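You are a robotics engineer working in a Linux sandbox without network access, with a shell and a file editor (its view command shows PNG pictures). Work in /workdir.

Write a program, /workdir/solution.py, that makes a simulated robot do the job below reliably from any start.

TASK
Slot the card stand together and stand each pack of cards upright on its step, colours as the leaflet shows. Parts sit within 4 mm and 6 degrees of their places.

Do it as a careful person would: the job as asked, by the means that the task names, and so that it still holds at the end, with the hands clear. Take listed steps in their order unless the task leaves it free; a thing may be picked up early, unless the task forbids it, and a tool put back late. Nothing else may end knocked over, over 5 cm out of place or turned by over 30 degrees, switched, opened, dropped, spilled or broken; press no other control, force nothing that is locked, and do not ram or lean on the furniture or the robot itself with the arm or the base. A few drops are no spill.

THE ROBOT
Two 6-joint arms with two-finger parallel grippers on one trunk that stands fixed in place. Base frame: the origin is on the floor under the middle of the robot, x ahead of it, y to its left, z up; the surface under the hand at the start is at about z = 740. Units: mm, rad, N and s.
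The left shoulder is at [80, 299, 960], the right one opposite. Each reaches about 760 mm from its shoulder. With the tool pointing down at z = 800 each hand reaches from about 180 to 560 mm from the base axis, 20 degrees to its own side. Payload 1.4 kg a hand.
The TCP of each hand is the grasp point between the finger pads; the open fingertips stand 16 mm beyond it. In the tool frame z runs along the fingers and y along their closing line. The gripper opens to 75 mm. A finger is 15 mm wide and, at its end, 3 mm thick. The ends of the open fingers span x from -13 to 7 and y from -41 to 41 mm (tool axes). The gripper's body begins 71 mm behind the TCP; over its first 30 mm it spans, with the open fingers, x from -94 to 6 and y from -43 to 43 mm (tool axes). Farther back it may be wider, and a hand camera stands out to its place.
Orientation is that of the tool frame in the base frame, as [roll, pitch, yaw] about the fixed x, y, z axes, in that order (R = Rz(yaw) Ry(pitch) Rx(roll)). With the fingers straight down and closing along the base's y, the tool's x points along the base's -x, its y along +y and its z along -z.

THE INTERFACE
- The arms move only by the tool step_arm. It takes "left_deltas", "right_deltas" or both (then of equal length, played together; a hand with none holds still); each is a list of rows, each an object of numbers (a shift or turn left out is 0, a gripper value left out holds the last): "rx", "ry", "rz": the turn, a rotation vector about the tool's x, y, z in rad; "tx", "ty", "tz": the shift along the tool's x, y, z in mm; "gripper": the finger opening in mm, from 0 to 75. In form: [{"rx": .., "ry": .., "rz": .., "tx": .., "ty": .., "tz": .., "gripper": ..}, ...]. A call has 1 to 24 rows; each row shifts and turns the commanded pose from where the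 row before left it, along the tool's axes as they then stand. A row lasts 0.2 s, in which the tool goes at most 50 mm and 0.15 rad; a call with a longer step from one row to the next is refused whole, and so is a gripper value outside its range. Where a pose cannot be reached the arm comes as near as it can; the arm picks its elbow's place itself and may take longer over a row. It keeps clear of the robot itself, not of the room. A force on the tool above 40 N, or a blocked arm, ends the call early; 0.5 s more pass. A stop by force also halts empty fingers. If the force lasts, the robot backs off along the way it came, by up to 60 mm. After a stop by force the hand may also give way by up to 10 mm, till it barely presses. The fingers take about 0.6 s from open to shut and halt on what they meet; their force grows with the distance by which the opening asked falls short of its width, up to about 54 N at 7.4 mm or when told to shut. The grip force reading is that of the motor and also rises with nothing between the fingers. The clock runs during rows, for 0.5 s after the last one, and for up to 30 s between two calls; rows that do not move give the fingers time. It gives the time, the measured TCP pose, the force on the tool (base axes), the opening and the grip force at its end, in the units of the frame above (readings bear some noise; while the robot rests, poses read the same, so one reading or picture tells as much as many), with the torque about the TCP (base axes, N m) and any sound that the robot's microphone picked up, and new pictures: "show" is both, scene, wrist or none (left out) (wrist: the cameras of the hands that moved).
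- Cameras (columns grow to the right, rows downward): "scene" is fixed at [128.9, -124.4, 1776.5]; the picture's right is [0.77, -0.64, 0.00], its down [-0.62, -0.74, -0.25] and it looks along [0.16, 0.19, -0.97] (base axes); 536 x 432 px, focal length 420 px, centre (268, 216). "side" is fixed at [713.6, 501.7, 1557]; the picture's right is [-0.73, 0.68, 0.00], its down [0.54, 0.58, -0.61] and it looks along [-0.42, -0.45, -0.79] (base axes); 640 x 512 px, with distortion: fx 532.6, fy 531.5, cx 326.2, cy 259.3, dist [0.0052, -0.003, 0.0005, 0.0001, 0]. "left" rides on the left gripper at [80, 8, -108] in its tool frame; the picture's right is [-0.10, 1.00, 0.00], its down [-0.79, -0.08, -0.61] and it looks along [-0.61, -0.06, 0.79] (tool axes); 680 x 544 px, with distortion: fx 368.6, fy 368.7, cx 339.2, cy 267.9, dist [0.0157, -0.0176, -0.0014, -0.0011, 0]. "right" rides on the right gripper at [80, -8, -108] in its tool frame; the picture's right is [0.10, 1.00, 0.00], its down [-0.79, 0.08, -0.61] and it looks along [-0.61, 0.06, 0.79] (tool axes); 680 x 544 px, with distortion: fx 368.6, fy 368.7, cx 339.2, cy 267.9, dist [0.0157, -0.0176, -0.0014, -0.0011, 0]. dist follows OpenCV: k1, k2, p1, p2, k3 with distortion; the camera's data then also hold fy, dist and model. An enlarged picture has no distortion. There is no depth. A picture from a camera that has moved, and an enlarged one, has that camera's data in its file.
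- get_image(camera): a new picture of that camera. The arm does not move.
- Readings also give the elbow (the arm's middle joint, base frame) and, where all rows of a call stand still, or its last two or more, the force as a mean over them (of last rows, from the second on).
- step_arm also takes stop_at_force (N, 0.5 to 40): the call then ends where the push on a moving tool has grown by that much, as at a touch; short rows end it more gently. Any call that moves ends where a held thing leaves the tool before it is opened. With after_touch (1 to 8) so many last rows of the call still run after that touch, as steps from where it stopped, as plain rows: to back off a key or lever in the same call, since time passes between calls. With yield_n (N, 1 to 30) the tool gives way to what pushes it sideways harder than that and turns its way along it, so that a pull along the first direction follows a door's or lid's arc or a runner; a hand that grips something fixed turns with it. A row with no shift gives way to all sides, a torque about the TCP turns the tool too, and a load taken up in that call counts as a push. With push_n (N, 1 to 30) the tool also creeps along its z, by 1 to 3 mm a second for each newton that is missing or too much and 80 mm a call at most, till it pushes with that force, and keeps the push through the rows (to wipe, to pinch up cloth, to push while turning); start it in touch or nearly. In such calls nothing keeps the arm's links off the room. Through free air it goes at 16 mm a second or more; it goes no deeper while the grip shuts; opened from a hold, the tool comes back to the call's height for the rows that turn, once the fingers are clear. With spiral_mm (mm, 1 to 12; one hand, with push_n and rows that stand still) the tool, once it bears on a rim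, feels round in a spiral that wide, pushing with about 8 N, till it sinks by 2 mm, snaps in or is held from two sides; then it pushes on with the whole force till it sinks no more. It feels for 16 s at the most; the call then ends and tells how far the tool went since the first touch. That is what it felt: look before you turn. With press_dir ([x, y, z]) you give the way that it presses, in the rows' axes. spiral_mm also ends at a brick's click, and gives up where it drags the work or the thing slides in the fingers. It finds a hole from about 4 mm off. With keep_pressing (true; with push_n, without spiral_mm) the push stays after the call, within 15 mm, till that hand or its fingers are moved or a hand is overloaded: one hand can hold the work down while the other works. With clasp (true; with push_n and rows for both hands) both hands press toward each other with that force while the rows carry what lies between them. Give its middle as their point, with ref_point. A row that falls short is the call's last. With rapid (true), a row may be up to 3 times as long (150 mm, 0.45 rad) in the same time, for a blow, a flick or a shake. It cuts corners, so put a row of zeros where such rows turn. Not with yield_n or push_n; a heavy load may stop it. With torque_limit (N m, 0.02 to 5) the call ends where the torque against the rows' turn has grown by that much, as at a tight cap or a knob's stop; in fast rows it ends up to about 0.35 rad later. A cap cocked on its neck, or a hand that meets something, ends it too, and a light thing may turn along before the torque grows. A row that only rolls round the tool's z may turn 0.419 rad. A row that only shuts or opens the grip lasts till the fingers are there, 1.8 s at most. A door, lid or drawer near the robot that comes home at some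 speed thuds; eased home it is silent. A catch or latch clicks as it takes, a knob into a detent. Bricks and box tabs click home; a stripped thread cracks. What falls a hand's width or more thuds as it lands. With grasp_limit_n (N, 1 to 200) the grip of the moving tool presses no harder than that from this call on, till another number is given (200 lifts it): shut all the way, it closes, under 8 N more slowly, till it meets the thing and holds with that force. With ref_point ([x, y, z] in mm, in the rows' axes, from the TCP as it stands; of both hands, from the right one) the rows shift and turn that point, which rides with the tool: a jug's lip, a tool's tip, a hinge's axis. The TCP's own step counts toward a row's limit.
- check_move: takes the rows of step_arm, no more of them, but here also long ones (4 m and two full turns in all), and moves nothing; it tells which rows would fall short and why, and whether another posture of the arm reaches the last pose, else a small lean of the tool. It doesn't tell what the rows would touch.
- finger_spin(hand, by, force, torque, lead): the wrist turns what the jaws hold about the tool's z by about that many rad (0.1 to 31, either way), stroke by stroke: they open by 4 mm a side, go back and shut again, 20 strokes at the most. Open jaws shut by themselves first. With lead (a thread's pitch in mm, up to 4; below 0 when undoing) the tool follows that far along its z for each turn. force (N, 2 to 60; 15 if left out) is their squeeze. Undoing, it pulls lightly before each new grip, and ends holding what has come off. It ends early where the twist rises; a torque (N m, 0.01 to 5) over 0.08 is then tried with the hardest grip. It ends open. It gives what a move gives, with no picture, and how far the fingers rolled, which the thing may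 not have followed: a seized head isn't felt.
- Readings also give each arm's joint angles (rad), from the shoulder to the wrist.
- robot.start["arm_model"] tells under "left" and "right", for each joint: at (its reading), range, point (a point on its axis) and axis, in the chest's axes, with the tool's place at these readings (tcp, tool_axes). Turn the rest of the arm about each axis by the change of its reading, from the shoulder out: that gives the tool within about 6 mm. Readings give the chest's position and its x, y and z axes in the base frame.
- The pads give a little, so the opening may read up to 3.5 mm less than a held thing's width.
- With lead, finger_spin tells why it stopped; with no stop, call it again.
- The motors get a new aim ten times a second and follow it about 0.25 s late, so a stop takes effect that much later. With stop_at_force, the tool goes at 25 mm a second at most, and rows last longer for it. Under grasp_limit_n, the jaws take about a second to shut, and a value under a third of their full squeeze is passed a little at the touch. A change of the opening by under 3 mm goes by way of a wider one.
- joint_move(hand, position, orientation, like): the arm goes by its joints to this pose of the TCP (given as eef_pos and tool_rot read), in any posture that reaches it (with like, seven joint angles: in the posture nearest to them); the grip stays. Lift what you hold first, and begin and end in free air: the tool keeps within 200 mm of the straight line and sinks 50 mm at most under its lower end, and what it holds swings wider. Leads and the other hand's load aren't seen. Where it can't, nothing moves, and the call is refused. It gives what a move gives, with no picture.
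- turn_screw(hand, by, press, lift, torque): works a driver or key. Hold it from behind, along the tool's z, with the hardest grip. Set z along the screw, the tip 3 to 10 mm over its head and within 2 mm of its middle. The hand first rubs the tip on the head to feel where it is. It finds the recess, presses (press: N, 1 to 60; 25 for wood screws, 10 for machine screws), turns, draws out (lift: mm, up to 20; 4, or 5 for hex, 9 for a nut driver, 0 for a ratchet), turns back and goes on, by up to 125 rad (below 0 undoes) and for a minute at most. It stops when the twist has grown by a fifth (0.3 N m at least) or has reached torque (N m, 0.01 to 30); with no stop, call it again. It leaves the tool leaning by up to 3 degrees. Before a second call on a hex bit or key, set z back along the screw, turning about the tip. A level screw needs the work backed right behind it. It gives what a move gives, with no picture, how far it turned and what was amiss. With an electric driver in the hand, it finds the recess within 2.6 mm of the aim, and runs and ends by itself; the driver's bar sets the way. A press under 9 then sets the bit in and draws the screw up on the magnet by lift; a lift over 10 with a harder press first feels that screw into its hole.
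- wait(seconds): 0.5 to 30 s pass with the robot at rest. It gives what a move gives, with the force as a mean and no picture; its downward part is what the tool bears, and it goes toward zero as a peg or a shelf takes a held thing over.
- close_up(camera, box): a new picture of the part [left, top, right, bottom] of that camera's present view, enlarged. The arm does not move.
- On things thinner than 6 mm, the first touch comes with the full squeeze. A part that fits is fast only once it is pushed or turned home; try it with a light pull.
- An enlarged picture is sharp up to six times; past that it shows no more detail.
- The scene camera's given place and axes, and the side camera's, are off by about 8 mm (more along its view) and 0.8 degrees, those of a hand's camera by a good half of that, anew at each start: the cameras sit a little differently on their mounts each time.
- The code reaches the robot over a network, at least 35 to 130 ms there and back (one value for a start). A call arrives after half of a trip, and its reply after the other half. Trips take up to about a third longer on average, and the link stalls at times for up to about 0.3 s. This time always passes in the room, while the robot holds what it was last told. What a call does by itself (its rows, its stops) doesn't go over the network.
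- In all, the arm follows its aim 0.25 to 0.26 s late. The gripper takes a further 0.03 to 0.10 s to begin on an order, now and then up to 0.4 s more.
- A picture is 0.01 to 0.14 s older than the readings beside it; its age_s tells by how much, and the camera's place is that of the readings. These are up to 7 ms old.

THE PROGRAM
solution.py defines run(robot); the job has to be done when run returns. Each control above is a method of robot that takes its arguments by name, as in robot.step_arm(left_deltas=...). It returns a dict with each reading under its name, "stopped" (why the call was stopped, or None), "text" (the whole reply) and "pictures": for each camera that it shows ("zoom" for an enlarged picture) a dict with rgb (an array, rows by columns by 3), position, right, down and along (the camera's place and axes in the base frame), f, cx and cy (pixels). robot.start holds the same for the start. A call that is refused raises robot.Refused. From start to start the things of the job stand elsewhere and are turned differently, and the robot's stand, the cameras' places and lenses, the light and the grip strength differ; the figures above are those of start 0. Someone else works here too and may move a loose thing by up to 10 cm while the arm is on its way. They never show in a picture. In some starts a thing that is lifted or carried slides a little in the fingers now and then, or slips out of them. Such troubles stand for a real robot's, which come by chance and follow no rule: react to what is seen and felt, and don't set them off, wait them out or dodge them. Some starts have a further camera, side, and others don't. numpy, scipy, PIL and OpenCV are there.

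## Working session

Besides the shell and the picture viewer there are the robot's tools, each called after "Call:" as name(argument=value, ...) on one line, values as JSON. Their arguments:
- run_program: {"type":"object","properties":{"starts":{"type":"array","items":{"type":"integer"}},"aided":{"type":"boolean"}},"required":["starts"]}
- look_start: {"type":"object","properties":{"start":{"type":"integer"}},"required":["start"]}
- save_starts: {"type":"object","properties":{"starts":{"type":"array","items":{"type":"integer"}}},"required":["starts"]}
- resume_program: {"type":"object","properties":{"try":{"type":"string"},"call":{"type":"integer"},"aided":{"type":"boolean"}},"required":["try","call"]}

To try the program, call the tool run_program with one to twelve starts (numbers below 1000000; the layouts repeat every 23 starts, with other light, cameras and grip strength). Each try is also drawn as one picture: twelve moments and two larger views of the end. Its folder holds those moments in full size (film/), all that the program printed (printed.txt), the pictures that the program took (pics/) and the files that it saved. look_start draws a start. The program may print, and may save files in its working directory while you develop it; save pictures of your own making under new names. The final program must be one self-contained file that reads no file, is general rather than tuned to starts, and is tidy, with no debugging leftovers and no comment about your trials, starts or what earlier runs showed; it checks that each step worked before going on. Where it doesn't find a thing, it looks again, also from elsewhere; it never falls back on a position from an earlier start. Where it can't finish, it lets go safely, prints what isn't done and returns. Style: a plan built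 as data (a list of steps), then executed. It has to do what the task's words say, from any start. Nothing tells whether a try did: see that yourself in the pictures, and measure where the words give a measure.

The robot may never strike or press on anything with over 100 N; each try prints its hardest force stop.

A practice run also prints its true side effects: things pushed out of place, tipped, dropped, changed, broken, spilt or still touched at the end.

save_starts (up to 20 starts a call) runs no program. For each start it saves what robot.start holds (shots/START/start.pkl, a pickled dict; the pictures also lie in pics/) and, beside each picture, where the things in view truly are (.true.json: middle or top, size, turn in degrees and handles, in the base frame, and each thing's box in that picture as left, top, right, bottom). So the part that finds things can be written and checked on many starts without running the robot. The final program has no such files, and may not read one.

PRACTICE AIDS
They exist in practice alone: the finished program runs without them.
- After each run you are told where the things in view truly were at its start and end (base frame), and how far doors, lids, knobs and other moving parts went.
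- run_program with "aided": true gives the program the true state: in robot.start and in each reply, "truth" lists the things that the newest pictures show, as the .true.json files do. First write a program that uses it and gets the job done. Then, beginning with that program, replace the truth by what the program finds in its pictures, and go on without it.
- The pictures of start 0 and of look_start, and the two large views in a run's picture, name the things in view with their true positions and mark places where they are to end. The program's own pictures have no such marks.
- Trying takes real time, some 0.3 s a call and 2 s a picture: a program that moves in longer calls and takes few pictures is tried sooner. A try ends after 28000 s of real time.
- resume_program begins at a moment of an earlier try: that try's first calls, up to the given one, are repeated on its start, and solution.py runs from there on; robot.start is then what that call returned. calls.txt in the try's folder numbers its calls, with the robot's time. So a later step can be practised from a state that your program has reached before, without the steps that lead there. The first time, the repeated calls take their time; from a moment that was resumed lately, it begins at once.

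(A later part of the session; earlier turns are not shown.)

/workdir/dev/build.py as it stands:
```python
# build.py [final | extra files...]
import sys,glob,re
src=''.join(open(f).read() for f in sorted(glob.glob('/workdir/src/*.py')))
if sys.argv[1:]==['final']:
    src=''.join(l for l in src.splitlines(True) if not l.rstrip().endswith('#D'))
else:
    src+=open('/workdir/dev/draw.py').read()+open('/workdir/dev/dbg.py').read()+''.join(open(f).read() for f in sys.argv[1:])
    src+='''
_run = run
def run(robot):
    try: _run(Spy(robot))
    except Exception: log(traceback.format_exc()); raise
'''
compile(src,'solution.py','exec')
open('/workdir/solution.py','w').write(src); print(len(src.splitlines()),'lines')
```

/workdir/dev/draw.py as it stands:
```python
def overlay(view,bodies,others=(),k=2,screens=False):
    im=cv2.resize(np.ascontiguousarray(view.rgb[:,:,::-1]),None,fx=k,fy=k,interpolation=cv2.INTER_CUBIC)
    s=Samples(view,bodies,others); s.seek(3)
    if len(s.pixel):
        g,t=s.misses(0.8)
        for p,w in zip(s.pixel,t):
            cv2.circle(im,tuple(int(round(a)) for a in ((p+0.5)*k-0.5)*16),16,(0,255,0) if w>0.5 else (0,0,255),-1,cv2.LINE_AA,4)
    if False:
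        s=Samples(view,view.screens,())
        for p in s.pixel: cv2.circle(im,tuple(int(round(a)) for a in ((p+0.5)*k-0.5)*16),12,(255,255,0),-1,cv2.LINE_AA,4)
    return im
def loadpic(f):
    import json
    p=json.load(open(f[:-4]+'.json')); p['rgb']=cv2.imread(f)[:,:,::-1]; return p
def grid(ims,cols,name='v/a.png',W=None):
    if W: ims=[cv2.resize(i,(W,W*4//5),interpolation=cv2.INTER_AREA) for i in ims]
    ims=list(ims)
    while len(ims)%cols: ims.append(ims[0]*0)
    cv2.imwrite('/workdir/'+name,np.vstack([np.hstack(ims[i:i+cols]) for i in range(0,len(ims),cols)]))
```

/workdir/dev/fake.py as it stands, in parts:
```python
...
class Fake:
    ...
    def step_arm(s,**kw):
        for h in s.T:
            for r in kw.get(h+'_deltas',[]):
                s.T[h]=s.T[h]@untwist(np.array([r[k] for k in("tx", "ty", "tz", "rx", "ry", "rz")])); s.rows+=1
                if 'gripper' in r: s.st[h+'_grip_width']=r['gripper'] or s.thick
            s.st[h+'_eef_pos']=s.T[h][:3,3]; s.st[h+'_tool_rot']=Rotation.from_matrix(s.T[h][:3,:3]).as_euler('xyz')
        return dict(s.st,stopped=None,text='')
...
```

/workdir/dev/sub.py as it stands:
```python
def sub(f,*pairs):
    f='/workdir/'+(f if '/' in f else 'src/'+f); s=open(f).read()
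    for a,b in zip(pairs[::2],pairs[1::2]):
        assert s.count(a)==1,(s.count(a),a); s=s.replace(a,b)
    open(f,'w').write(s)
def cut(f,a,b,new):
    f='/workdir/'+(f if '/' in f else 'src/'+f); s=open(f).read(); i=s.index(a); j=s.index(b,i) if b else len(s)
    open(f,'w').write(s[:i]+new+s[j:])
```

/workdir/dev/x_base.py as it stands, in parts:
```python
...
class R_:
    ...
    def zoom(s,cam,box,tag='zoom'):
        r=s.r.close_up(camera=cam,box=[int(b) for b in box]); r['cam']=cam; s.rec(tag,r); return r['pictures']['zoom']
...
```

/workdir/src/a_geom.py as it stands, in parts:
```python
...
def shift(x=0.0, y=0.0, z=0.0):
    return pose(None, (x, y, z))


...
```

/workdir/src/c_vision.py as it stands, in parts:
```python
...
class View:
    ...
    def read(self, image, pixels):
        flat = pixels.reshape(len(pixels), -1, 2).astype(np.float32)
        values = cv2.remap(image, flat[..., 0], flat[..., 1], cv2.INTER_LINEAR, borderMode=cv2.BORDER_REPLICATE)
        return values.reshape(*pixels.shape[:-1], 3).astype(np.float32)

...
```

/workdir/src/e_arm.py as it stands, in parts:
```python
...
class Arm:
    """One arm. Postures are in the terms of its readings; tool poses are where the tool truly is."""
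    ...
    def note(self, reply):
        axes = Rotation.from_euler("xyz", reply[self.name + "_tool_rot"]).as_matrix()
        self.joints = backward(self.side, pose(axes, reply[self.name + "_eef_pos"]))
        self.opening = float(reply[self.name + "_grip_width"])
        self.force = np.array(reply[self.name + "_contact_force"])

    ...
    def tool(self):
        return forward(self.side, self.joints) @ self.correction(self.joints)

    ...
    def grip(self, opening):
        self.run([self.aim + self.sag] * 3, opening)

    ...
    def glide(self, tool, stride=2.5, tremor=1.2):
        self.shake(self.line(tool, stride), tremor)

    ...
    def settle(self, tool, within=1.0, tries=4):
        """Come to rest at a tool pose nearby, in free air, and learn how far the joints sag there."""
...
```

```bash
cd /workdir && cat dev/ov.py; python3 dev/ov.py 017_start51 2 139-140 142-143
```

```text
import sys,glob,cv2,numpy as np,os
run=sorted(glob.glob('/workdir/runs/'+(sys.argv[1] if sys.argv[1]!='last' else '')+'*'),key=os.path.getmtime)[-1]
cols=int(sys.argv[2]); idx=[]
for a in sys.argv[3:]: idx+=list(range(int(a.split('-')[0]),int(a.split('-')[-1])+1))
fs=[f for f in (['%s/ov/%03d.jpg'%(run,i) for i in idx] or sorted(glob.glob(run+'/ov/*'))) if os.path.exists(f)]
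W=int(os.environ.get('W',1800//cols));H=W*4//5
ims=[]
for f in fs:
    im=cv2.resize(cv2.imread(f),(W,H),interpolation=cv2.INTER_AREA); cv2.putText(im,os.path.basename(f)[:-4],(5,18),0,0.6,(0,255,255),2); ims.append(im)
while len(ims)%cols: ims.append(ims[0]*0)
cv2.imwrite('/workdir/v/a.png',np.vstack([np.hstack(ims[i:i+cols]) for i in range(0,len(ims),cols)]))
```

View /workdir/v/a.png

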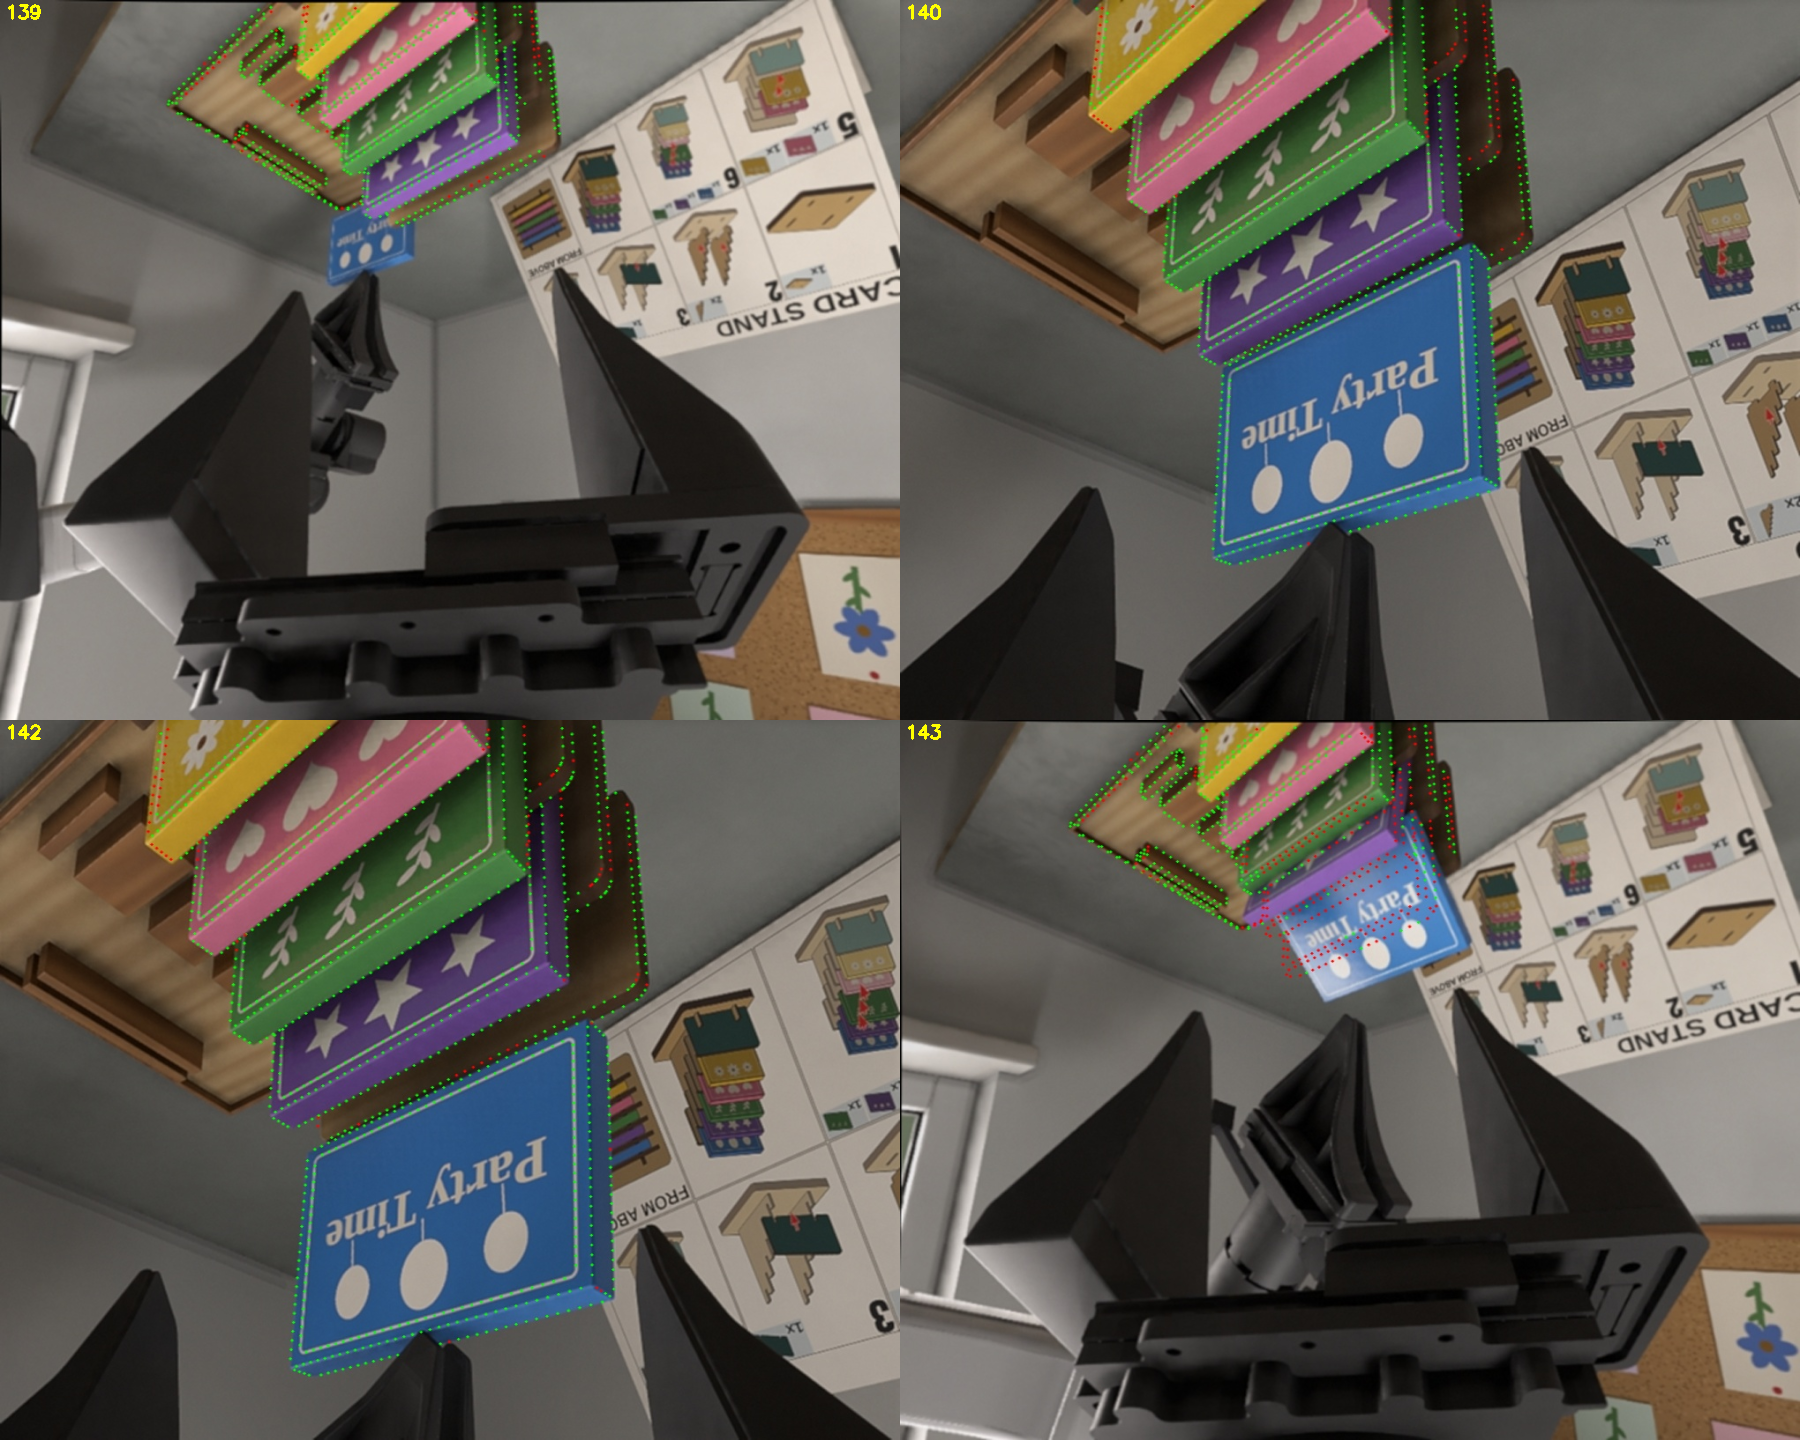

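```bash
cd /workdir && python3 dev/ov.py 017_start50 3 133-136 140-141; grep -a "pack on step 4" -A62 runs/017_start50/log.txt | grep -av "travel\|viewpoint\|located\|settle" | cut -c1-130 | sed -n 12,42p; cat dev/slides.py; python3 dev/slides.py 015 016 017
```

```text
[438 991s 836s]   watch [-4.05 -0.2  70.93 -0.4   0.53 -0.08] F [ 2.5  1.9 -0.2]
[442 1002s 847s]    shot 134 [0.8] [893 715 155 145]
[442 1002s 847s]    hold moved [-1.92 -0.37 -1.24  0.19  0.47  0.1 ] base [391.23 -16.54] 0.52
[442 1002s 847s]   watch [ 1.03 -1.38 10.09 -0.26  0.6   0.16] F [ 2.2  1.7 -0.5]
[444 1008s 854s]    shot 135 [0.79] [956 755 144 134]
[444 1008s 854s]    hold moved [-0.31 -0.28  1.03  0.21  0.24  0.04] base [391.16 -16.38] 0.52
[444 1008s 854s]   watch [-1.85 -1.38 -0.55 -0.    0.47 -0.03] F [-2.9 -1.3  0. ]
[444 1008s 854s]   rests [-2.39 -0.93  0.   -0.    0.47 -0.03]
[448 1015s 860s]    shot 136 [0.61 0.61 0.61 0.61] [998 611 206 195]
[448 1015s 860s]   watch [-2.03 -1.12 -0.28 -0.44  0.03 -0.39] F [-3.2 -1.7 -2. ]
[448 1015s 860s]   rests [-2.63 -0.61  0.34 -0.44  0.03 -0.39]
[448 1015s 860s] STEP stand its pack on step 5
[448 1015s 861s]   grasp ((0, (0, 0, 77)), 1.5707963267948966, 45) slack 0.39 reach 0.07 cost 4.3 free 5.1
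[450 1020s 865s]    shot 137 [0.67 0.66 0.66 0.66] [318 211  62  62]
[450 1020s 865s] TROUBLE the pack tray is not where it should be
[454 1029s 870s]    shot 138 [0.88] [875 769]
[454 1029s 871s]   grasp ((0, (0, 0, 77)), 1.5707963267948966, 45) slack 0.39 reach 0.07 cost 4.4 free 5.1
[456 1035s 874s]    shot 139 [0.74] [336 247  60  60]
[459 1042s 878s]    shot 140 [0.75] [449 337  74  65]
[462 1052s 882s]   gripped 11.2 q [-0.08  0.98  1.05  1.05 -0.83 -1.56]
[467 1063s 892s]    shot 141 [0.73] [401 291]
[469 1066s 895s]    shot 142 [0.72] [675 489 229 227]
[469 1066s 895s]    hold moved [ 5.47 -0.23 -2.23 -0.29 -0.56 -1.13] base [391.86 -16.48] 1.07
[469 1066s 895s]   watch [ 3.41 -2.23 88.68 -0.5  -0.87 -1.32] F [-0.3 -0.9 -2.5]
[473 1079s 906s]    shot 143 [0.69 0.69 0.69 0.69] [722 497 247 241]
[473 1079s 906s]    hold moved [-0.14  1.56 -0.42  0.24  0.75  0.31] base [391.78 -15.93] 1.18
[473 1079s 906s]   watch [-3.15  1.29 72.46  0.3   0.51  0.19] F [-1.2  1.  -0.4]
import sys,glob,re,numpy as np
def nums(l): return np.array([float(x) for x in re.findall(r'\[([^\]]*)\]',l)[1].split()])
for d in sorted(sum([glob.glob('/workdir/runs/%s*'%a) for a in sys.argv[1:]],[])):
    out=[]
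    for l in open(d+'/log.txt'):
        if 'gripped' in l: out.append('|'); first=1
        if 'hold moved' in l:
            z=nums(l)[2]
            if first: out.append('%.0f'%z)
            elif z<-2.2: out.append('(%.0f)'%z)
            first=0
    print(d.split('_')[-1],''.join(out))
start1 
start10 |0|-1|-2|-3|-2|-3|-3|-2|-1(-2)(-3)(-2)(-3)(-3)(-2)
start13 |-20|-1|-2|-5|-4|-2|-2(-8)|-3|-19|-1(-4)|-8
start2 |-1|1|-2|-2|-1|-11|-1|-1|-2|-1|-2|-1(-2)|-1
start21 |-0|-0|-0|-1|-0|1|1|0|-2|-1|-2|-1|-2
start5 |-2|1(-4)|-2|-1|-2|-1(-3)|-2|-2(-3)|-3|-0|-3|-11
start0 |-0|0|0|-1|-1|-1|-1|-1|-1
start1 |-1|-0|-5|-8|-1|-2|-9|-1|-1|-1|-2|-7|-9
start12 |-1|-5|-6|-2|-2|-2|-1|-5|-1|-2(-4)|-4(-7)|-1|-3
start15 |-1|-1|-2|-3|-3|-3|-1|-2|
start16 |-1|0|-1|-1(-5)|-1|-1|-8|-5|-3|-5|-3|-0|1
start18 
start19 |0|-0|-5|-2|-1|-2|-1(-3)|-2|-10|0|-4|-4(-7)|-8
start3 |0(-4)|-6|-1|-6|-2(-3)|-2|-3|-1|-3|-3|-5|-4|-3
start6 |-0|0|-0|-1|-1|-1|-0|-1|-2|-0|-0|-2|-2
start7 |0|0|-1|-1|-1|-0|-1|-2|-1|-2|-2|-2|-2
start8 |-4|-1|-2|-3|-2|-2|-3|-1|-2
start9 |-1|-0|-1|-1|-1|-2|
start46 |-1|-1|-1|-1|-1|-1|-3|-1|-2|-2|-3|-4|-9
start48 |-3|-0|-0|-1|-1|-1|-0|-0|-3|-1|-1|-1|-2
start50 |-1|-1|-1|-2|-2|-2|-2|1|-2|7|0|0|-2
start51 |-2|-1|-2|-2|-3|-2|-2|-1|-6|-4(-6)|-4(-4)|-3|-32
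start54 |-0|-0|-3|-3|-3|-4|-3|-3|-2|-2|-3|-3|-2
start56 |-0|0|-2|-2|-3|-2|-3|-4|-2|-3|-2|-2|-2
start59 |-1|0|-2|-2|-5|-2|-2|-2|-2(-4)|-3|-3|-9|-3
start66 |-1|-1|-2|-3|-3|-4|-5|-5|-2|-1|-1|-2|-3
```

View /workdir/v/a.png

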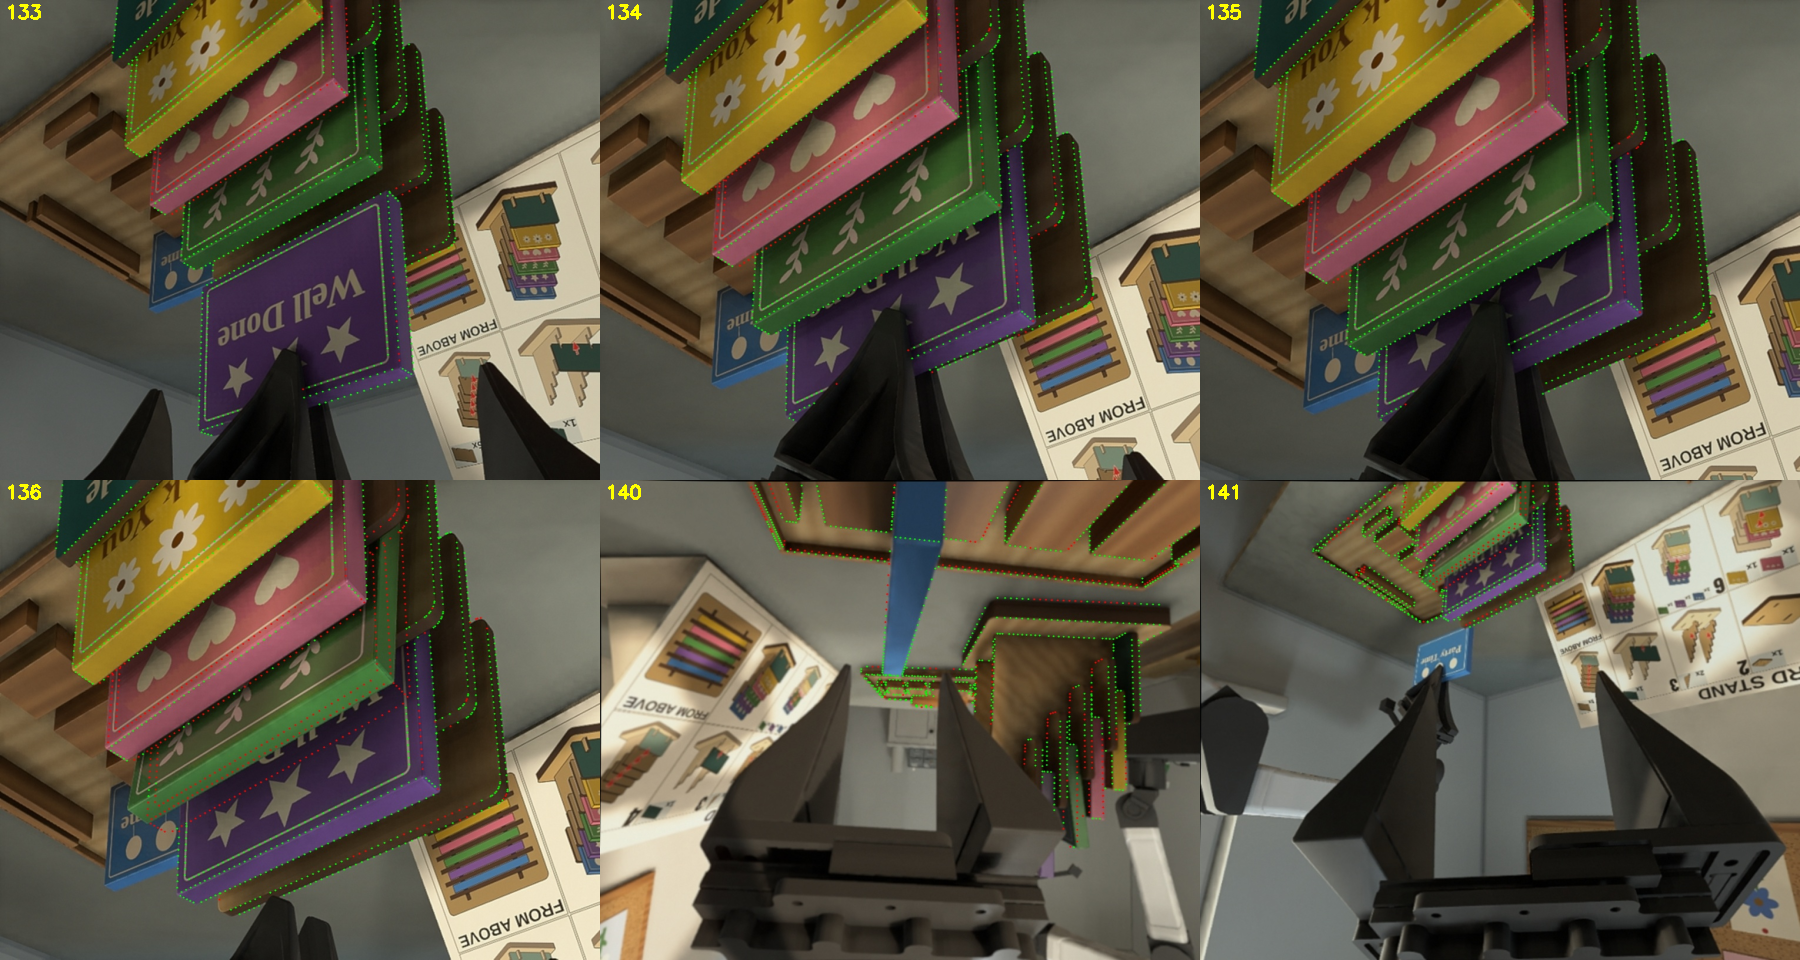

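```bash
cd /workdir && sed -n 442,449p runs/017_start50/calls.txt; cat > dev/x1.py <<'E'

def run(robot):
    st = dict(robot.start); st['pictures'] = {n: robot.get_image(camera=n)['pictures'][n] for n in ('left', 'right')}
    robot.start = st
    arm = Arm(robot, 'right'); T0 = arm.tool()
    def rep(w):
        robot.close_up(camera='left', box=[230, 0, 500, 216])
        print(w, (arm.tool() - T0)[:3, 3], arm.opening, arm.force)
    rep('before')
    arm.grip(19); rep('opened')
    for k in range(1, 5):
        arm.glide(shift(z=5.9 * k) @ T0, 3.0); rep('up')
E
python3 dev/build.py dev/x1.py
```

```text
442 1002.6 s close_up
443 1008.0 s step_arm
444 1008.0 s close_up
445 1009.3 s step_arm
446 1010.7 s step_arm
447 1015.5 s step_arm
448 1015.6 s close_up
449 1020.6 s step_arm
1714 lines
```

Call:
resume_program(try="017_start50", call=445)

```text
start 50: the program ran to its end; ended at 1016 s after 13 calls; force stops 0; side effects: none; picture: runs/018_start50/film.png
truly, at the start (base frame, mm): card stand base middle [435.0, -9.0, 749.0], turned 161.0 degrees; stepped cheek middle [485.0, 343.0, 838.0], turned -83.0 degrees; stepped cheek middle [505.0, -355.0, 838.0], turned -95.0 degrees; teal name slat middle [400.0, 214.0, 790.0], turned -83.0 degrees; plain slat middle [439.0, 219.0, 790.0], turned -83.0 degrees; plain slat middle [479.0, 224.0, 790.0], turned -83.0 degrees; plain slat middle [519.0, 228.0, 790.0], turned -83.0 degrees; plain slat middle [559.0, 233.0, 790.0], turned -83.0 degrees; plain slat middle [598.0, 238.0, 790.0], turned -83.0 degrees; yellow notecard pack middle [514.0, -239.0, 793.0], turned -95.0 degrees; pink notecard pack middle [612.0, -247.0, 793.0], turned -95.0 degrees; green notecard pack middle [417.0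, -231.0, 793.0], turned -95.0 degrees; purple notecard pack middle [465.0, -235.0, 793.0], turned -95.0 degrees; blue notecard pack middle [563.0, -243.0, 793.0], turned -95.0 degrees; card pack tray middle [511.0, -275.0, 756.0], turned -95.0 degrees; slat tray middle [495.0, 256.0, 756.0], turned -83.0 degrees
truly, at the end (base frame, mm): card stand base middle [406.0, -16.0, 749.0], turned -89.0 degrees; stepped cheek middle [406.0, 29.0, 837.0], turned -89.0 degrees; stepped cheek middle [408.0, -61.0, 837.0], turned -89.0 degrees; teal name slat middle [355.0, -17.0, 802.0], turned -89.0 degrees; plain slat middle [375.0, -17.0, 828.0], turned -89.0 degrees; plain slat middle [395.0, -17.0, 854.0], turned -89.0 degrees; plain slat middle [417.0, -16.0, 880.0], turned -89.0 degrees; plain slat middle [438.0, -15.0, 906.0], turned -89.0 degrees; plain slat middle [459.0, -15.0, 932.0], turned -89.0 degrees; yellow notecard pack middle [364.0, -18.0, 859.0], turned -89.0 degrees; pink notecard pack middle [383.0, -19.0, 885.0], turned -89.0 degrees; green notecard pack middle [400.0, -16.0, 911.0], turned -89.0 degrees; purple notecard pack middle [426.0, -17.0, 937.0], turned -89.0 degrees; blue notecard pack middle [563.0, -243.0, 793.0], turned -95.0 degrees; card pack tray middle [511.0, -275.0, 756.0], turned -95.0 degrees; slat tray middle [495.0, 256.0, 756.0], turned -83.0 degrees
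before [0. 0. 0.] 11.4 [-0.9  0.3 -0.8]
opened [0. 0. 0.] 19.4 [-0.4 -0.5 -0.6]
up [-1.9 -0.9  3.8] 19.4 [-1.7  0.1 -1.6]
up [-0.1  0.1 10.7] 19.4 [-0.3 -1.1 -1.4]
up [-2.5 -0.1 15.4] 19.4 [ 0.7 -0.2  0.2]
up [-0.5  0.2 22.8] 19.4 [-1.6 -1.  -1.1]
```

```bash
cd /workdir && python3 -c "
import cv2,glob,numpy as np
fs=sorted(glob.glob('runs/018_start50/pics/*zoom.png'))[:3]; print(fs)
cv2.imwrite('v/a.png',np.hstack([cv2.imread(f)[:540,:680] for f in fs]))"
```

```text
['runs/018_start50/pics/504_zoom.png', 'runs/018_start50/pics/507_zoom.png', 'runs/018_start50/pics/509_zoom.png']
```

View /workdir/v/a.png

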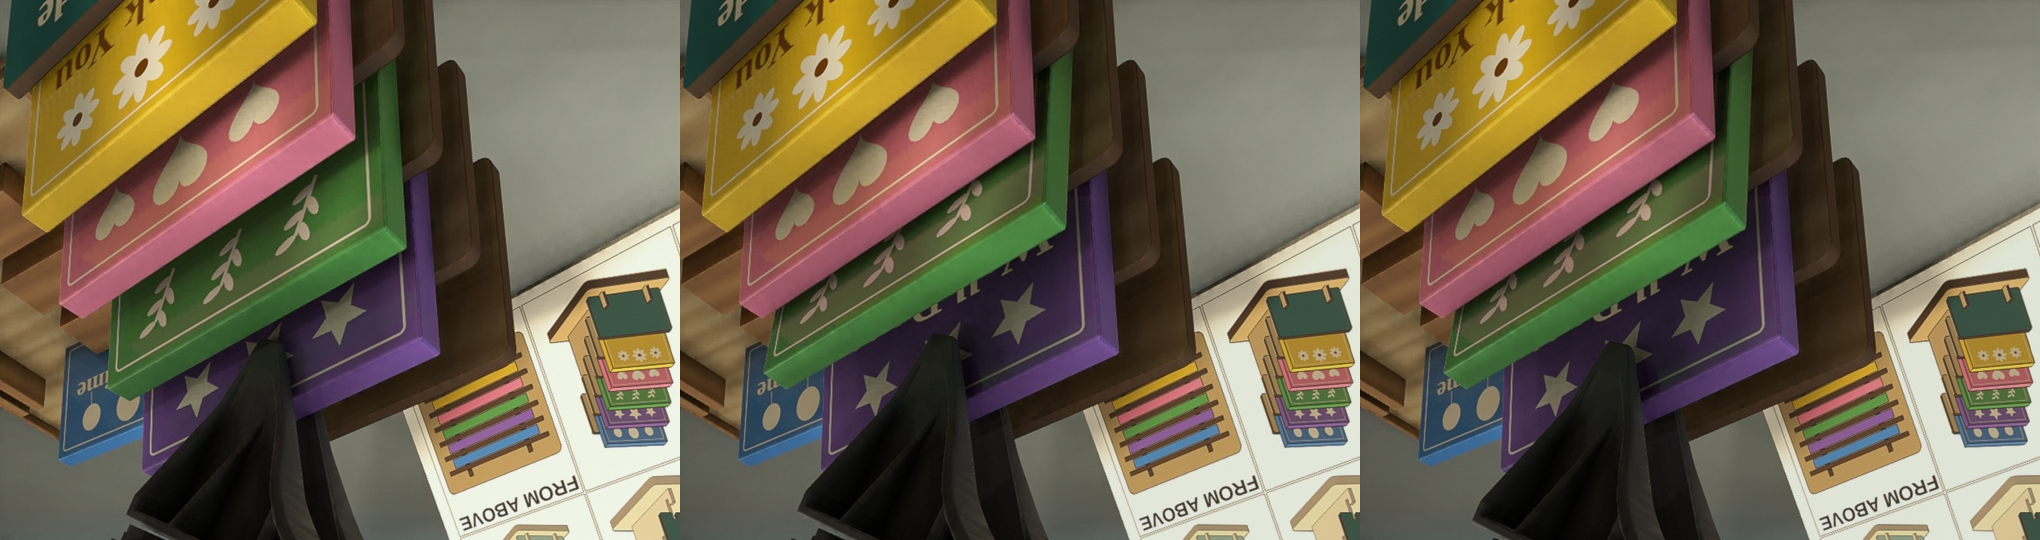

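```bash
cd /workdir && python3 - <<'E'
exec(open('dev/sub.py').read())
cut('dev/x1.py',"    rep('before')",None,'''    for o in (7, 10.5, 14, 17.5): arm.grip(o); rep(o)
    arm.grip(0); rep(0)
    r = robot.step_arm(right_deltas=[{'gripper': o} for o in (7, 10.5, 14, 17.5)]); arm.note(r); rep(r['time_s'])
    for o in (21, 24.5): arm.grip(o); rep(o)
''')
E
python3 dev/build.py dev/x1.py
```

```text
1714 lines
```

Call:
resume_program(try="017_start50", call=445)

```text
start 50: the program ran to its end; ended at 1022 s after 18 calls; force stops 0; side effects: none; picture: runs/019_start50/film.png
truly, at the start (base frame, mm): card stand base middle [435.0, -9.0, 749.0], turned 161.0 degrees; stepped cheek middle [485.0, 343.0, 838.0], turned -83.0 degrees; stepped cheek middle [505.0, -355.0, 838.0], turned -95.0 degrees; teal name slat middle [400.0, 214.0, 790.0], turned -83.0 degrees; plain slat middle [439.0, 219.0, 790.0], turned -83.0 degrees; plain slat middle [479.0, 224.0, 790.0], turned -83.0 degrees; plain slat middle [519.0, 228.0, 790.0], turned -83.0 degrees; plain slat middle [559.0, 233.0, 790.0], turned -83.0 degrees; plain slat middle [598.0, 238.0, 790.0], turned -83.0 degrees; yellow notecard pack middle [514.0, -239.0, 793.0], turned -95.0 degrees; pink notecard pack middle [612.0, -247.0, 793.0], turned -95.0 degrees; green notecard pack middle [417.0, -231.0, 793.0], turned -95.0 degrees; purple notecard pack middle [465.0, -235.0, 793.0], turned -95.0 degrees; blue notecard pack middle [563.0, -243.0, 793.0], turned -95.0 degrees; card pack tray middle [511.0, -275.0, 756.0], turned -95.0 degrees; slat tray middle [495.0, 256.0, 756.0], turned -83.0 degrees
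truly, at the end (base frame, mm): card stand base middle [406.0, -16.0, 749.0], turned -89.0 degrees; stepped cheek middle [406.0, 29.0, 837.0], turned -89.0 degrees; stepped cheek middle [408.0, -61.0, 837.0], turned -89.0 degrees; teal name slat middle [355.0, -17.0, 802.0], turned -89.0 degrees; plain slat middle [375.0, -17.0, 828.0], turned -89.0 degrees; plain slat middle [395.0, -17.0, 854.0], turned -89.0 degrees; plain slat middle [417.0, -16.0, 880.0], turned -89.0 degrees; plain slat middle [438.0, -15.0, 906.0], turned -89.0 degrees; plain slat middle [459.0, -15.0, 932.0], turned -89.0 degrees; yellow notecard pack middle [364.0, -18.0, 859.0], turned -89.0 degrees; pink notecard pack middle [383.0, -19.0, 885.0], turned -89.0 degrees; green notecard pack middle [401.0, -16.0, 911.0], turned -89.0 degrees; purple notecard pack middle [426.0, -17.0, 937.0], turned -89.0 degrees; blue notecard pack middle [563.0, -243.0, 793.0], turned -95.0 degrees; card pack tray middle [511.0, -275.0, 756.0], turned -95.0 degrees; slat tray middle [495.0, 256.0, 756.0], turned -83.0 degrees
7 [-0.1 -0.  -0.1] 11.3 [-0.6 -0.3 -0.8]
10.5 [ 0.   0.  -0.1] 11.8 [-1.  -0.2 -1. ]
14 [ 0.  -0.1  0. ] 13.8 [ 0.2 -1.2 -0.8]
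17.5 [ 0.1 -0.1  0. ] 17.7 [-1.6  0.9  0. ]
0 [ 0.1 -0.1  0.1] 11.5 [-0.9  0.1 -0.3]
1018.9 [ 0.1 -0.1  0.2] 18.0 [ 0.2  0.1 -0.6]
21 [ 0.1 -0.2  0.2] 20.6 [0.7 0.6 0.1]
24.5 [ 0.2 -0.2  0.1] 25.1 [-1.1  0.4  0.2]
```

```bash
cd /workdir && cat > dev/zs.py <<'E'
import cv2,glob,numpy as np,sys
exec(open('dev/draw.py').read())
fs=sorted(glob.glob(sorted(glob.glob('runs/*'))[-1]+'/pics/*zoom.png'))
grid([cv2.imread(f) for f in fs],4,W=450)
E
python3 dev/zs.py
```

```text
(no output)
```

View /workdir/v/a.png

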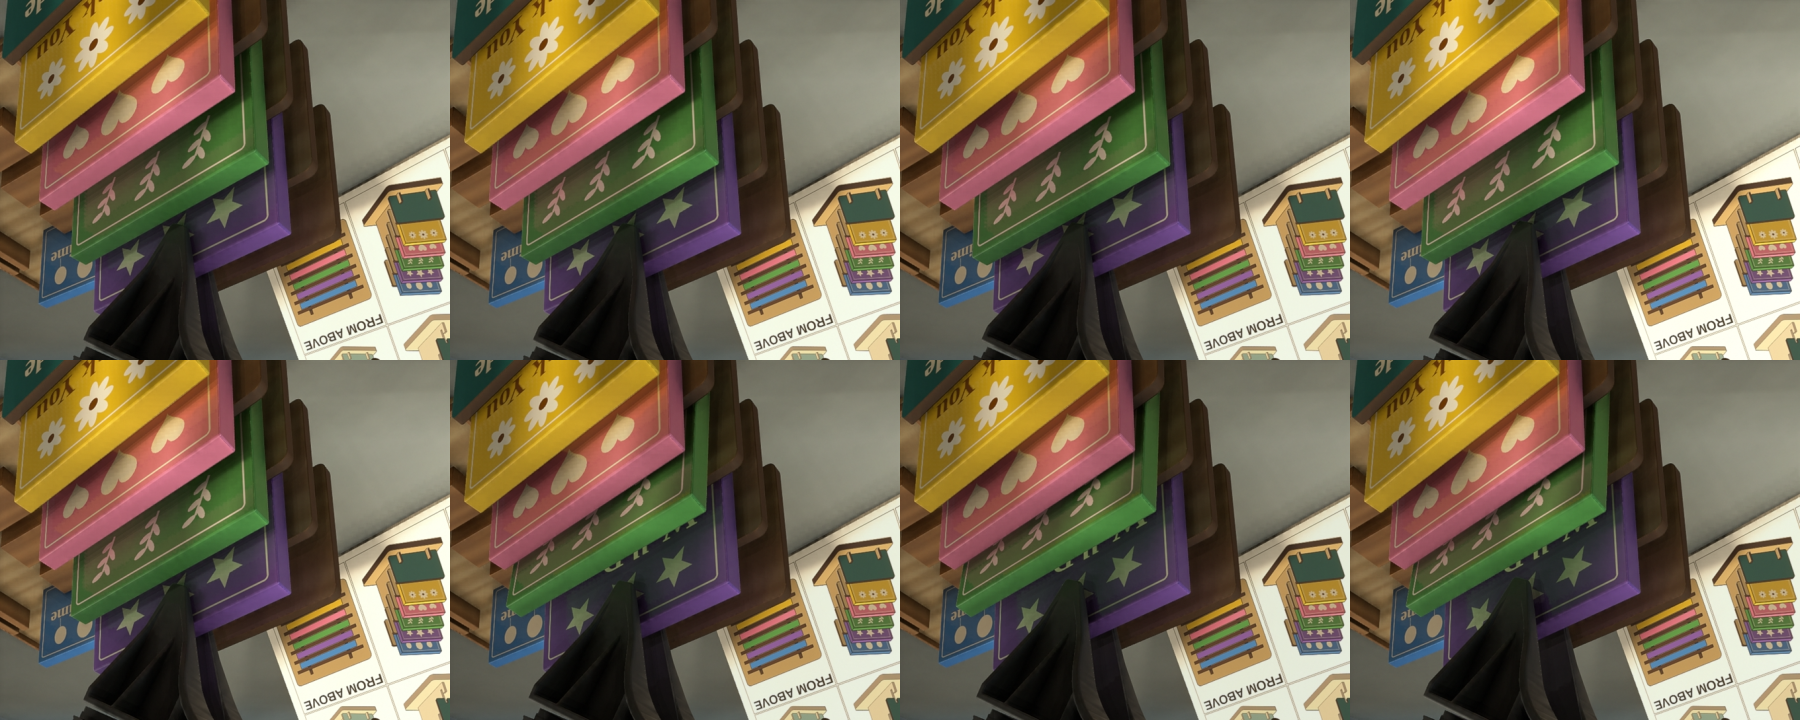

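```bash
cd /workdir && python3 - <<'E'
exec(open('dev/sub.py').read())
cut('dev/x1.py',"    for o in (7, 10.5, 14, 17.5): arm",None,'''    for o in (7, 10.5, 14): arm.grip(o)
    for o in (17.5, 21, 24.5, 40): arm.grip(o); rep(o)
    arm.glide(shift(z=45) @ T0, 3.0); arm.grip(0)
    arm.settle(shift(-58, 0, 45) @ T0, 3, 2); arm.settle(shift(-58, 0, -9) @ T0, 2, 2); rep('down')
    arm.glide(shift(-32, 0, -9) @ T0, 1.0); rep('pushed')
    arm.glide(shift(-50, 0, 30) @ T0, 2.0); rep('away')
''')
E
python3 dev/build.py dev/x1.py
```

```text
1716 lines
```

Call:
resume_program(try="017_start50", call=445)

```text
start 50: the program ran to its end; ended at 1053 s after 25 calls; force stops 0; side effects: none; picture: runs/020_start50/film.png
truly, at the start (base frame, mm): card stand base middle [435.0, -9.0, 749.0], turned 161.0 degrees; stepped cheek middle [485.0, 343.0, 838.0], turned -83.0 degrees; stepped cheek middle [505.0, -355.0, 838.0], turned -95.0 degrees; teal name slat middle [400.0, 214.0, 790.0], turned -83.0 degrees; plain slat middle [439.0, 219.0, 790.0], turned -83.0 degrees; plain slat middle [479.0, 224.0, 790.0], turned -83.0 degrees; plain slat middle [519.0, 228.0, 790.0], turned -83.0 degrees; plain slat middle [559.0, 233.0, 790.0], turned -83.0 degrees; plain slat middle [598.0, 238.0, 790.0], turned -83.0 degrees; yellow notecard pack middle [514.0, -239.0, 793.0], turned -95.0 degrees; pink notecard pack middle [612.0, -247.0, 793.0], turned -95.0 degrees; green notecard pack middle [417.0, -231.0, 793.0], turned -95.0 degrees; purple notecard pack middle [465.0, -235.0, 793.0], turned -95.0 degrees; blue notecard pack middle [563.0, -243.0, 793.0], turned -95.0 degrees; card pack tray middle [511.0, -275.0, 756.0], turned -95.0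 degrees; slat tray middle [495.0, 256.0, 756.0], turned -83.0 degrees
truly, at the end (base frame, mm): card stand base middle [406.0, -16.0, 749.0], turned -89.0 degrees; stepped cheek middle [406.0, 29.0, 837.0], turned -89.0 degrees; stepped cheek middle [408.0, -61.0, 837.0], turned -89.0 degrees; teal name slat middle [355.0, -17.0, 802.0], turned -89.0 degrees; plain slat middle [375.0, -17.0, 828.0], turned -89.0 degrees; plain slat middle [397.0, -16.0, 854.0], turned -89.0 degrees; plain slat middle [417.0, -16.0, 880.0], turned -89.0 degrees; plain slat middle [438.0, -15.0, 906.0], turned -89.0 degrees; plain slat middle [459.0, -15.0, 932.0], turned -89.0 degrees; yellow notecard pack middle [364.0, -18.0, 859.0], turned -89.0 degrees; pink notecard pack middle [384.0, -19.0, 885.0], turned -89.0 degrees; green notecard pack middle [406.0, -16.0, 911.0], turned -89.0 degrees; purple notecard pack middle [426.0, -17.0, 937.0], turned -89.0 degrees; blue notecard pack middle [563.0, -243.0, 793.0], turned -95.0 degrees; card pack tray middle [511.0, -275.0, 756.0], turned -95.0 degrees; slat tray middle [495.0, 256.0, 756.0], turned -83.0 degrees
17.5 [ 0.1 -0.1  0. ] 17.7 [-1.6  0.9  0. ]
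21 [ 0.1 -0.1  0.1] 20.8 [-0.8  0.1 -0.8]
24.5 [ 0.1 -0.1  0.2] 24.6 [0.2 0.8 0.1]
40 [ 0.2 -0.1  0.2] 39.5 [0.5 0.4 0.9]
down [-58.5   0.6  -7.9] 0.0 [1.3 1.  0.6]
pushed [-33.    2.5 -10.4] 0.0 [2.  0.9 1.1]
away [-49.8  -0.   30.1] 0.0 [0.3 0.3 0.3]
```

```bash
cd /workdir && python3 dev/zs.py
```

```text
(no output)
```

View /workdir/v/a.png

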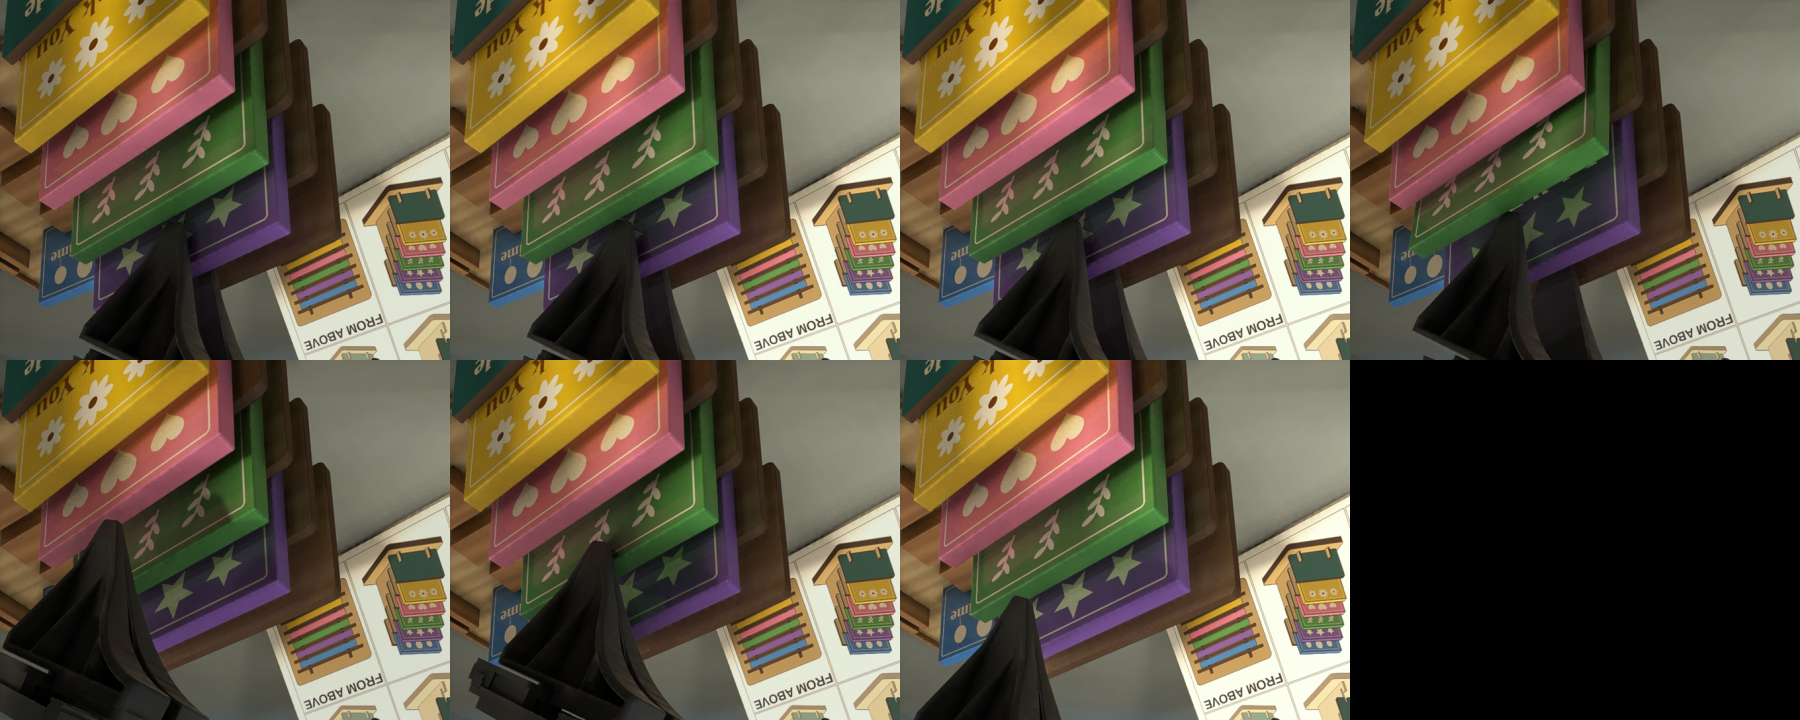

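```bash
cd /workdir && grep -a "STEP set out" -A12 runs/017_start51/log.txt | grep -av "travel\|settle" | cut -c1-150; for s in 50 56; do grep -a "pack on step 2" -A16 runs/017_start$s/log.txt | grep -av "travel\|settle" | cut -c1-150; done; grep -ah "located" runs/017*/log.txt | python3 -c "
import sys,re,numpy as np
A=[[float(x) for x in re.findall(r'\[([^\]]*)\]',l)[3].split()] for l in sys.stdin]
A=np.array([a for a in A if len(a)==2]); print(np.percentile(A,[0,1,2,5,10,50],axis=0).T.round(2))"
```

```text
[35 39s 40s] STEP set out the base
[35 39s 40s]   base plan 4.749117672546883 [ 31.53 -67.7    5.54] from [505.73  79.26 -71.41] goal [360.    73.06   0.  ]
[37 44s 45s]    shot 18 [0.02 0.02 0.02 0.01] [186   1]
[37 44s 45s]    located left moved [ 4.16 -0.35 -0.85 -0.78  0.89  0.01] prior [7.52 7.17 5.9  1.33 1.39 1.08] [0.02]
[37 44s 45s] TROUBLE the base is not where it should be
[40 50s 49s]    shot 19 [0.88] [366 323]
[40 50s 49s]   base plan 4.335659228716429 [ 31.53 -67.7    5.54] from [445.83  98.51 -72.3 ] goal [360.    73.06   0.  ]
[42 55s 52s]    shot 20 [0.93] [187 174]
[42 55s 52s]    located left moved [ 4.47  0.31  0.72 -0.52  0.54  0.05] prior [7.65 7.   5.36 1.33 1.41 1.08] [0.93]
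[356 788s 685s] STEP stand its pack on step 2
[356 788s 686s]   grasp ((0, (0, 0, 77)), 1.5707963267948966, 20) slack 0.41 reach 0.08 cost 4.2 free 3.7
[358 795s 691s]    shot 112 [0.58 0.58 0.57 0.57] [693 505 175  99]
[358 795s 691s]    located right moved [ 1.6  11.64  6.89 -1.5   0.04  0.24] prior [6.02 5.84 6.06 1.27 1.1  1.01] [0.75 0.58]
[361 803s 695s]    shot 113 [0.79] [625 496  86  75]
[361 803s 695s]    located right moved [ 0.21  0.01 -4.03  1.08 -0.19 -0.25] prior [4.   3.52 3.22 0.65 0.64 0.71] [0.79 0.87]
[366 818s 701s]   gripped 11.3 q [ 0.06  1.2   0.49  1.25 -0.37 -1.41]
[369 826s 706s]    viewpoint left 141 32 340 0
[371 827s 708s]    shot 114 [0.83] [488 403]
[371 827s 708s]    located left moved [-0.68 -1.8  -0.95  0.15 -0.29  0.2 ] prior [3.41 3.11 2.69 0.59 0.63 0.7 ] [0.83]
[373 832s 712s]    shot 115 [0.96] [702 677 236 234]
[384 909s 746s] STEP stand its pack on step 2
[384 909s 748s]   grasp ((0, (0, 0, 77)), 1.5707963267948966, 15) slack 0.34 reach 0.08 cost 5.8 free 2.9
[386 917s 753s]    shot 115 [0.53 0.54 0.53 0.54] [692 492 191 103]
[386 917s 753s]    located right moved [-1.88  0.77  1.62 -0.24 -0.15 -0.15] prior [5.11 5.18 5.3  1.12 0.96 0.87] [0.71 0.54]
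[386 917s 753s] TROUBLE the pack tray is not where it should be
[390 927s 759s]    shot 116 [0.86] [1083  935]
[390 927s 761s]   grasp ((0, (0, 0, 77)), 1.5707963267948966, 15) slack 0.34 reach 0.08 cost 5.9 free 2.5
[392 935s 766s]    shot 117 [0.5 0.5 0.5 0.5] [711 477 204 101]
[392 935s 766s]    located right moved [ 0.7  -0.93  0.83 -0.41 -0.04  0.03] prior [5.14 5.24 5.38 1.14 0.97 0.87] [0.69 0.5 ]
[397 949s 773s]    shot 118 [0.71 0.7  0.71 0.7 ] [631 476 125  88]
[397 949s 773s]    located right moved [-2.42  0.57  0.02  0.22 -0.05 -0.27] prior [3.83 3.5  3.27 0.67 0.66 0.7 ] [0.76 0.71]
[[0.67 0.71 0.72 0.75 0.78 0.84]
 [0.5  0.59 0.66 0.73 0.79 0.91]]
```

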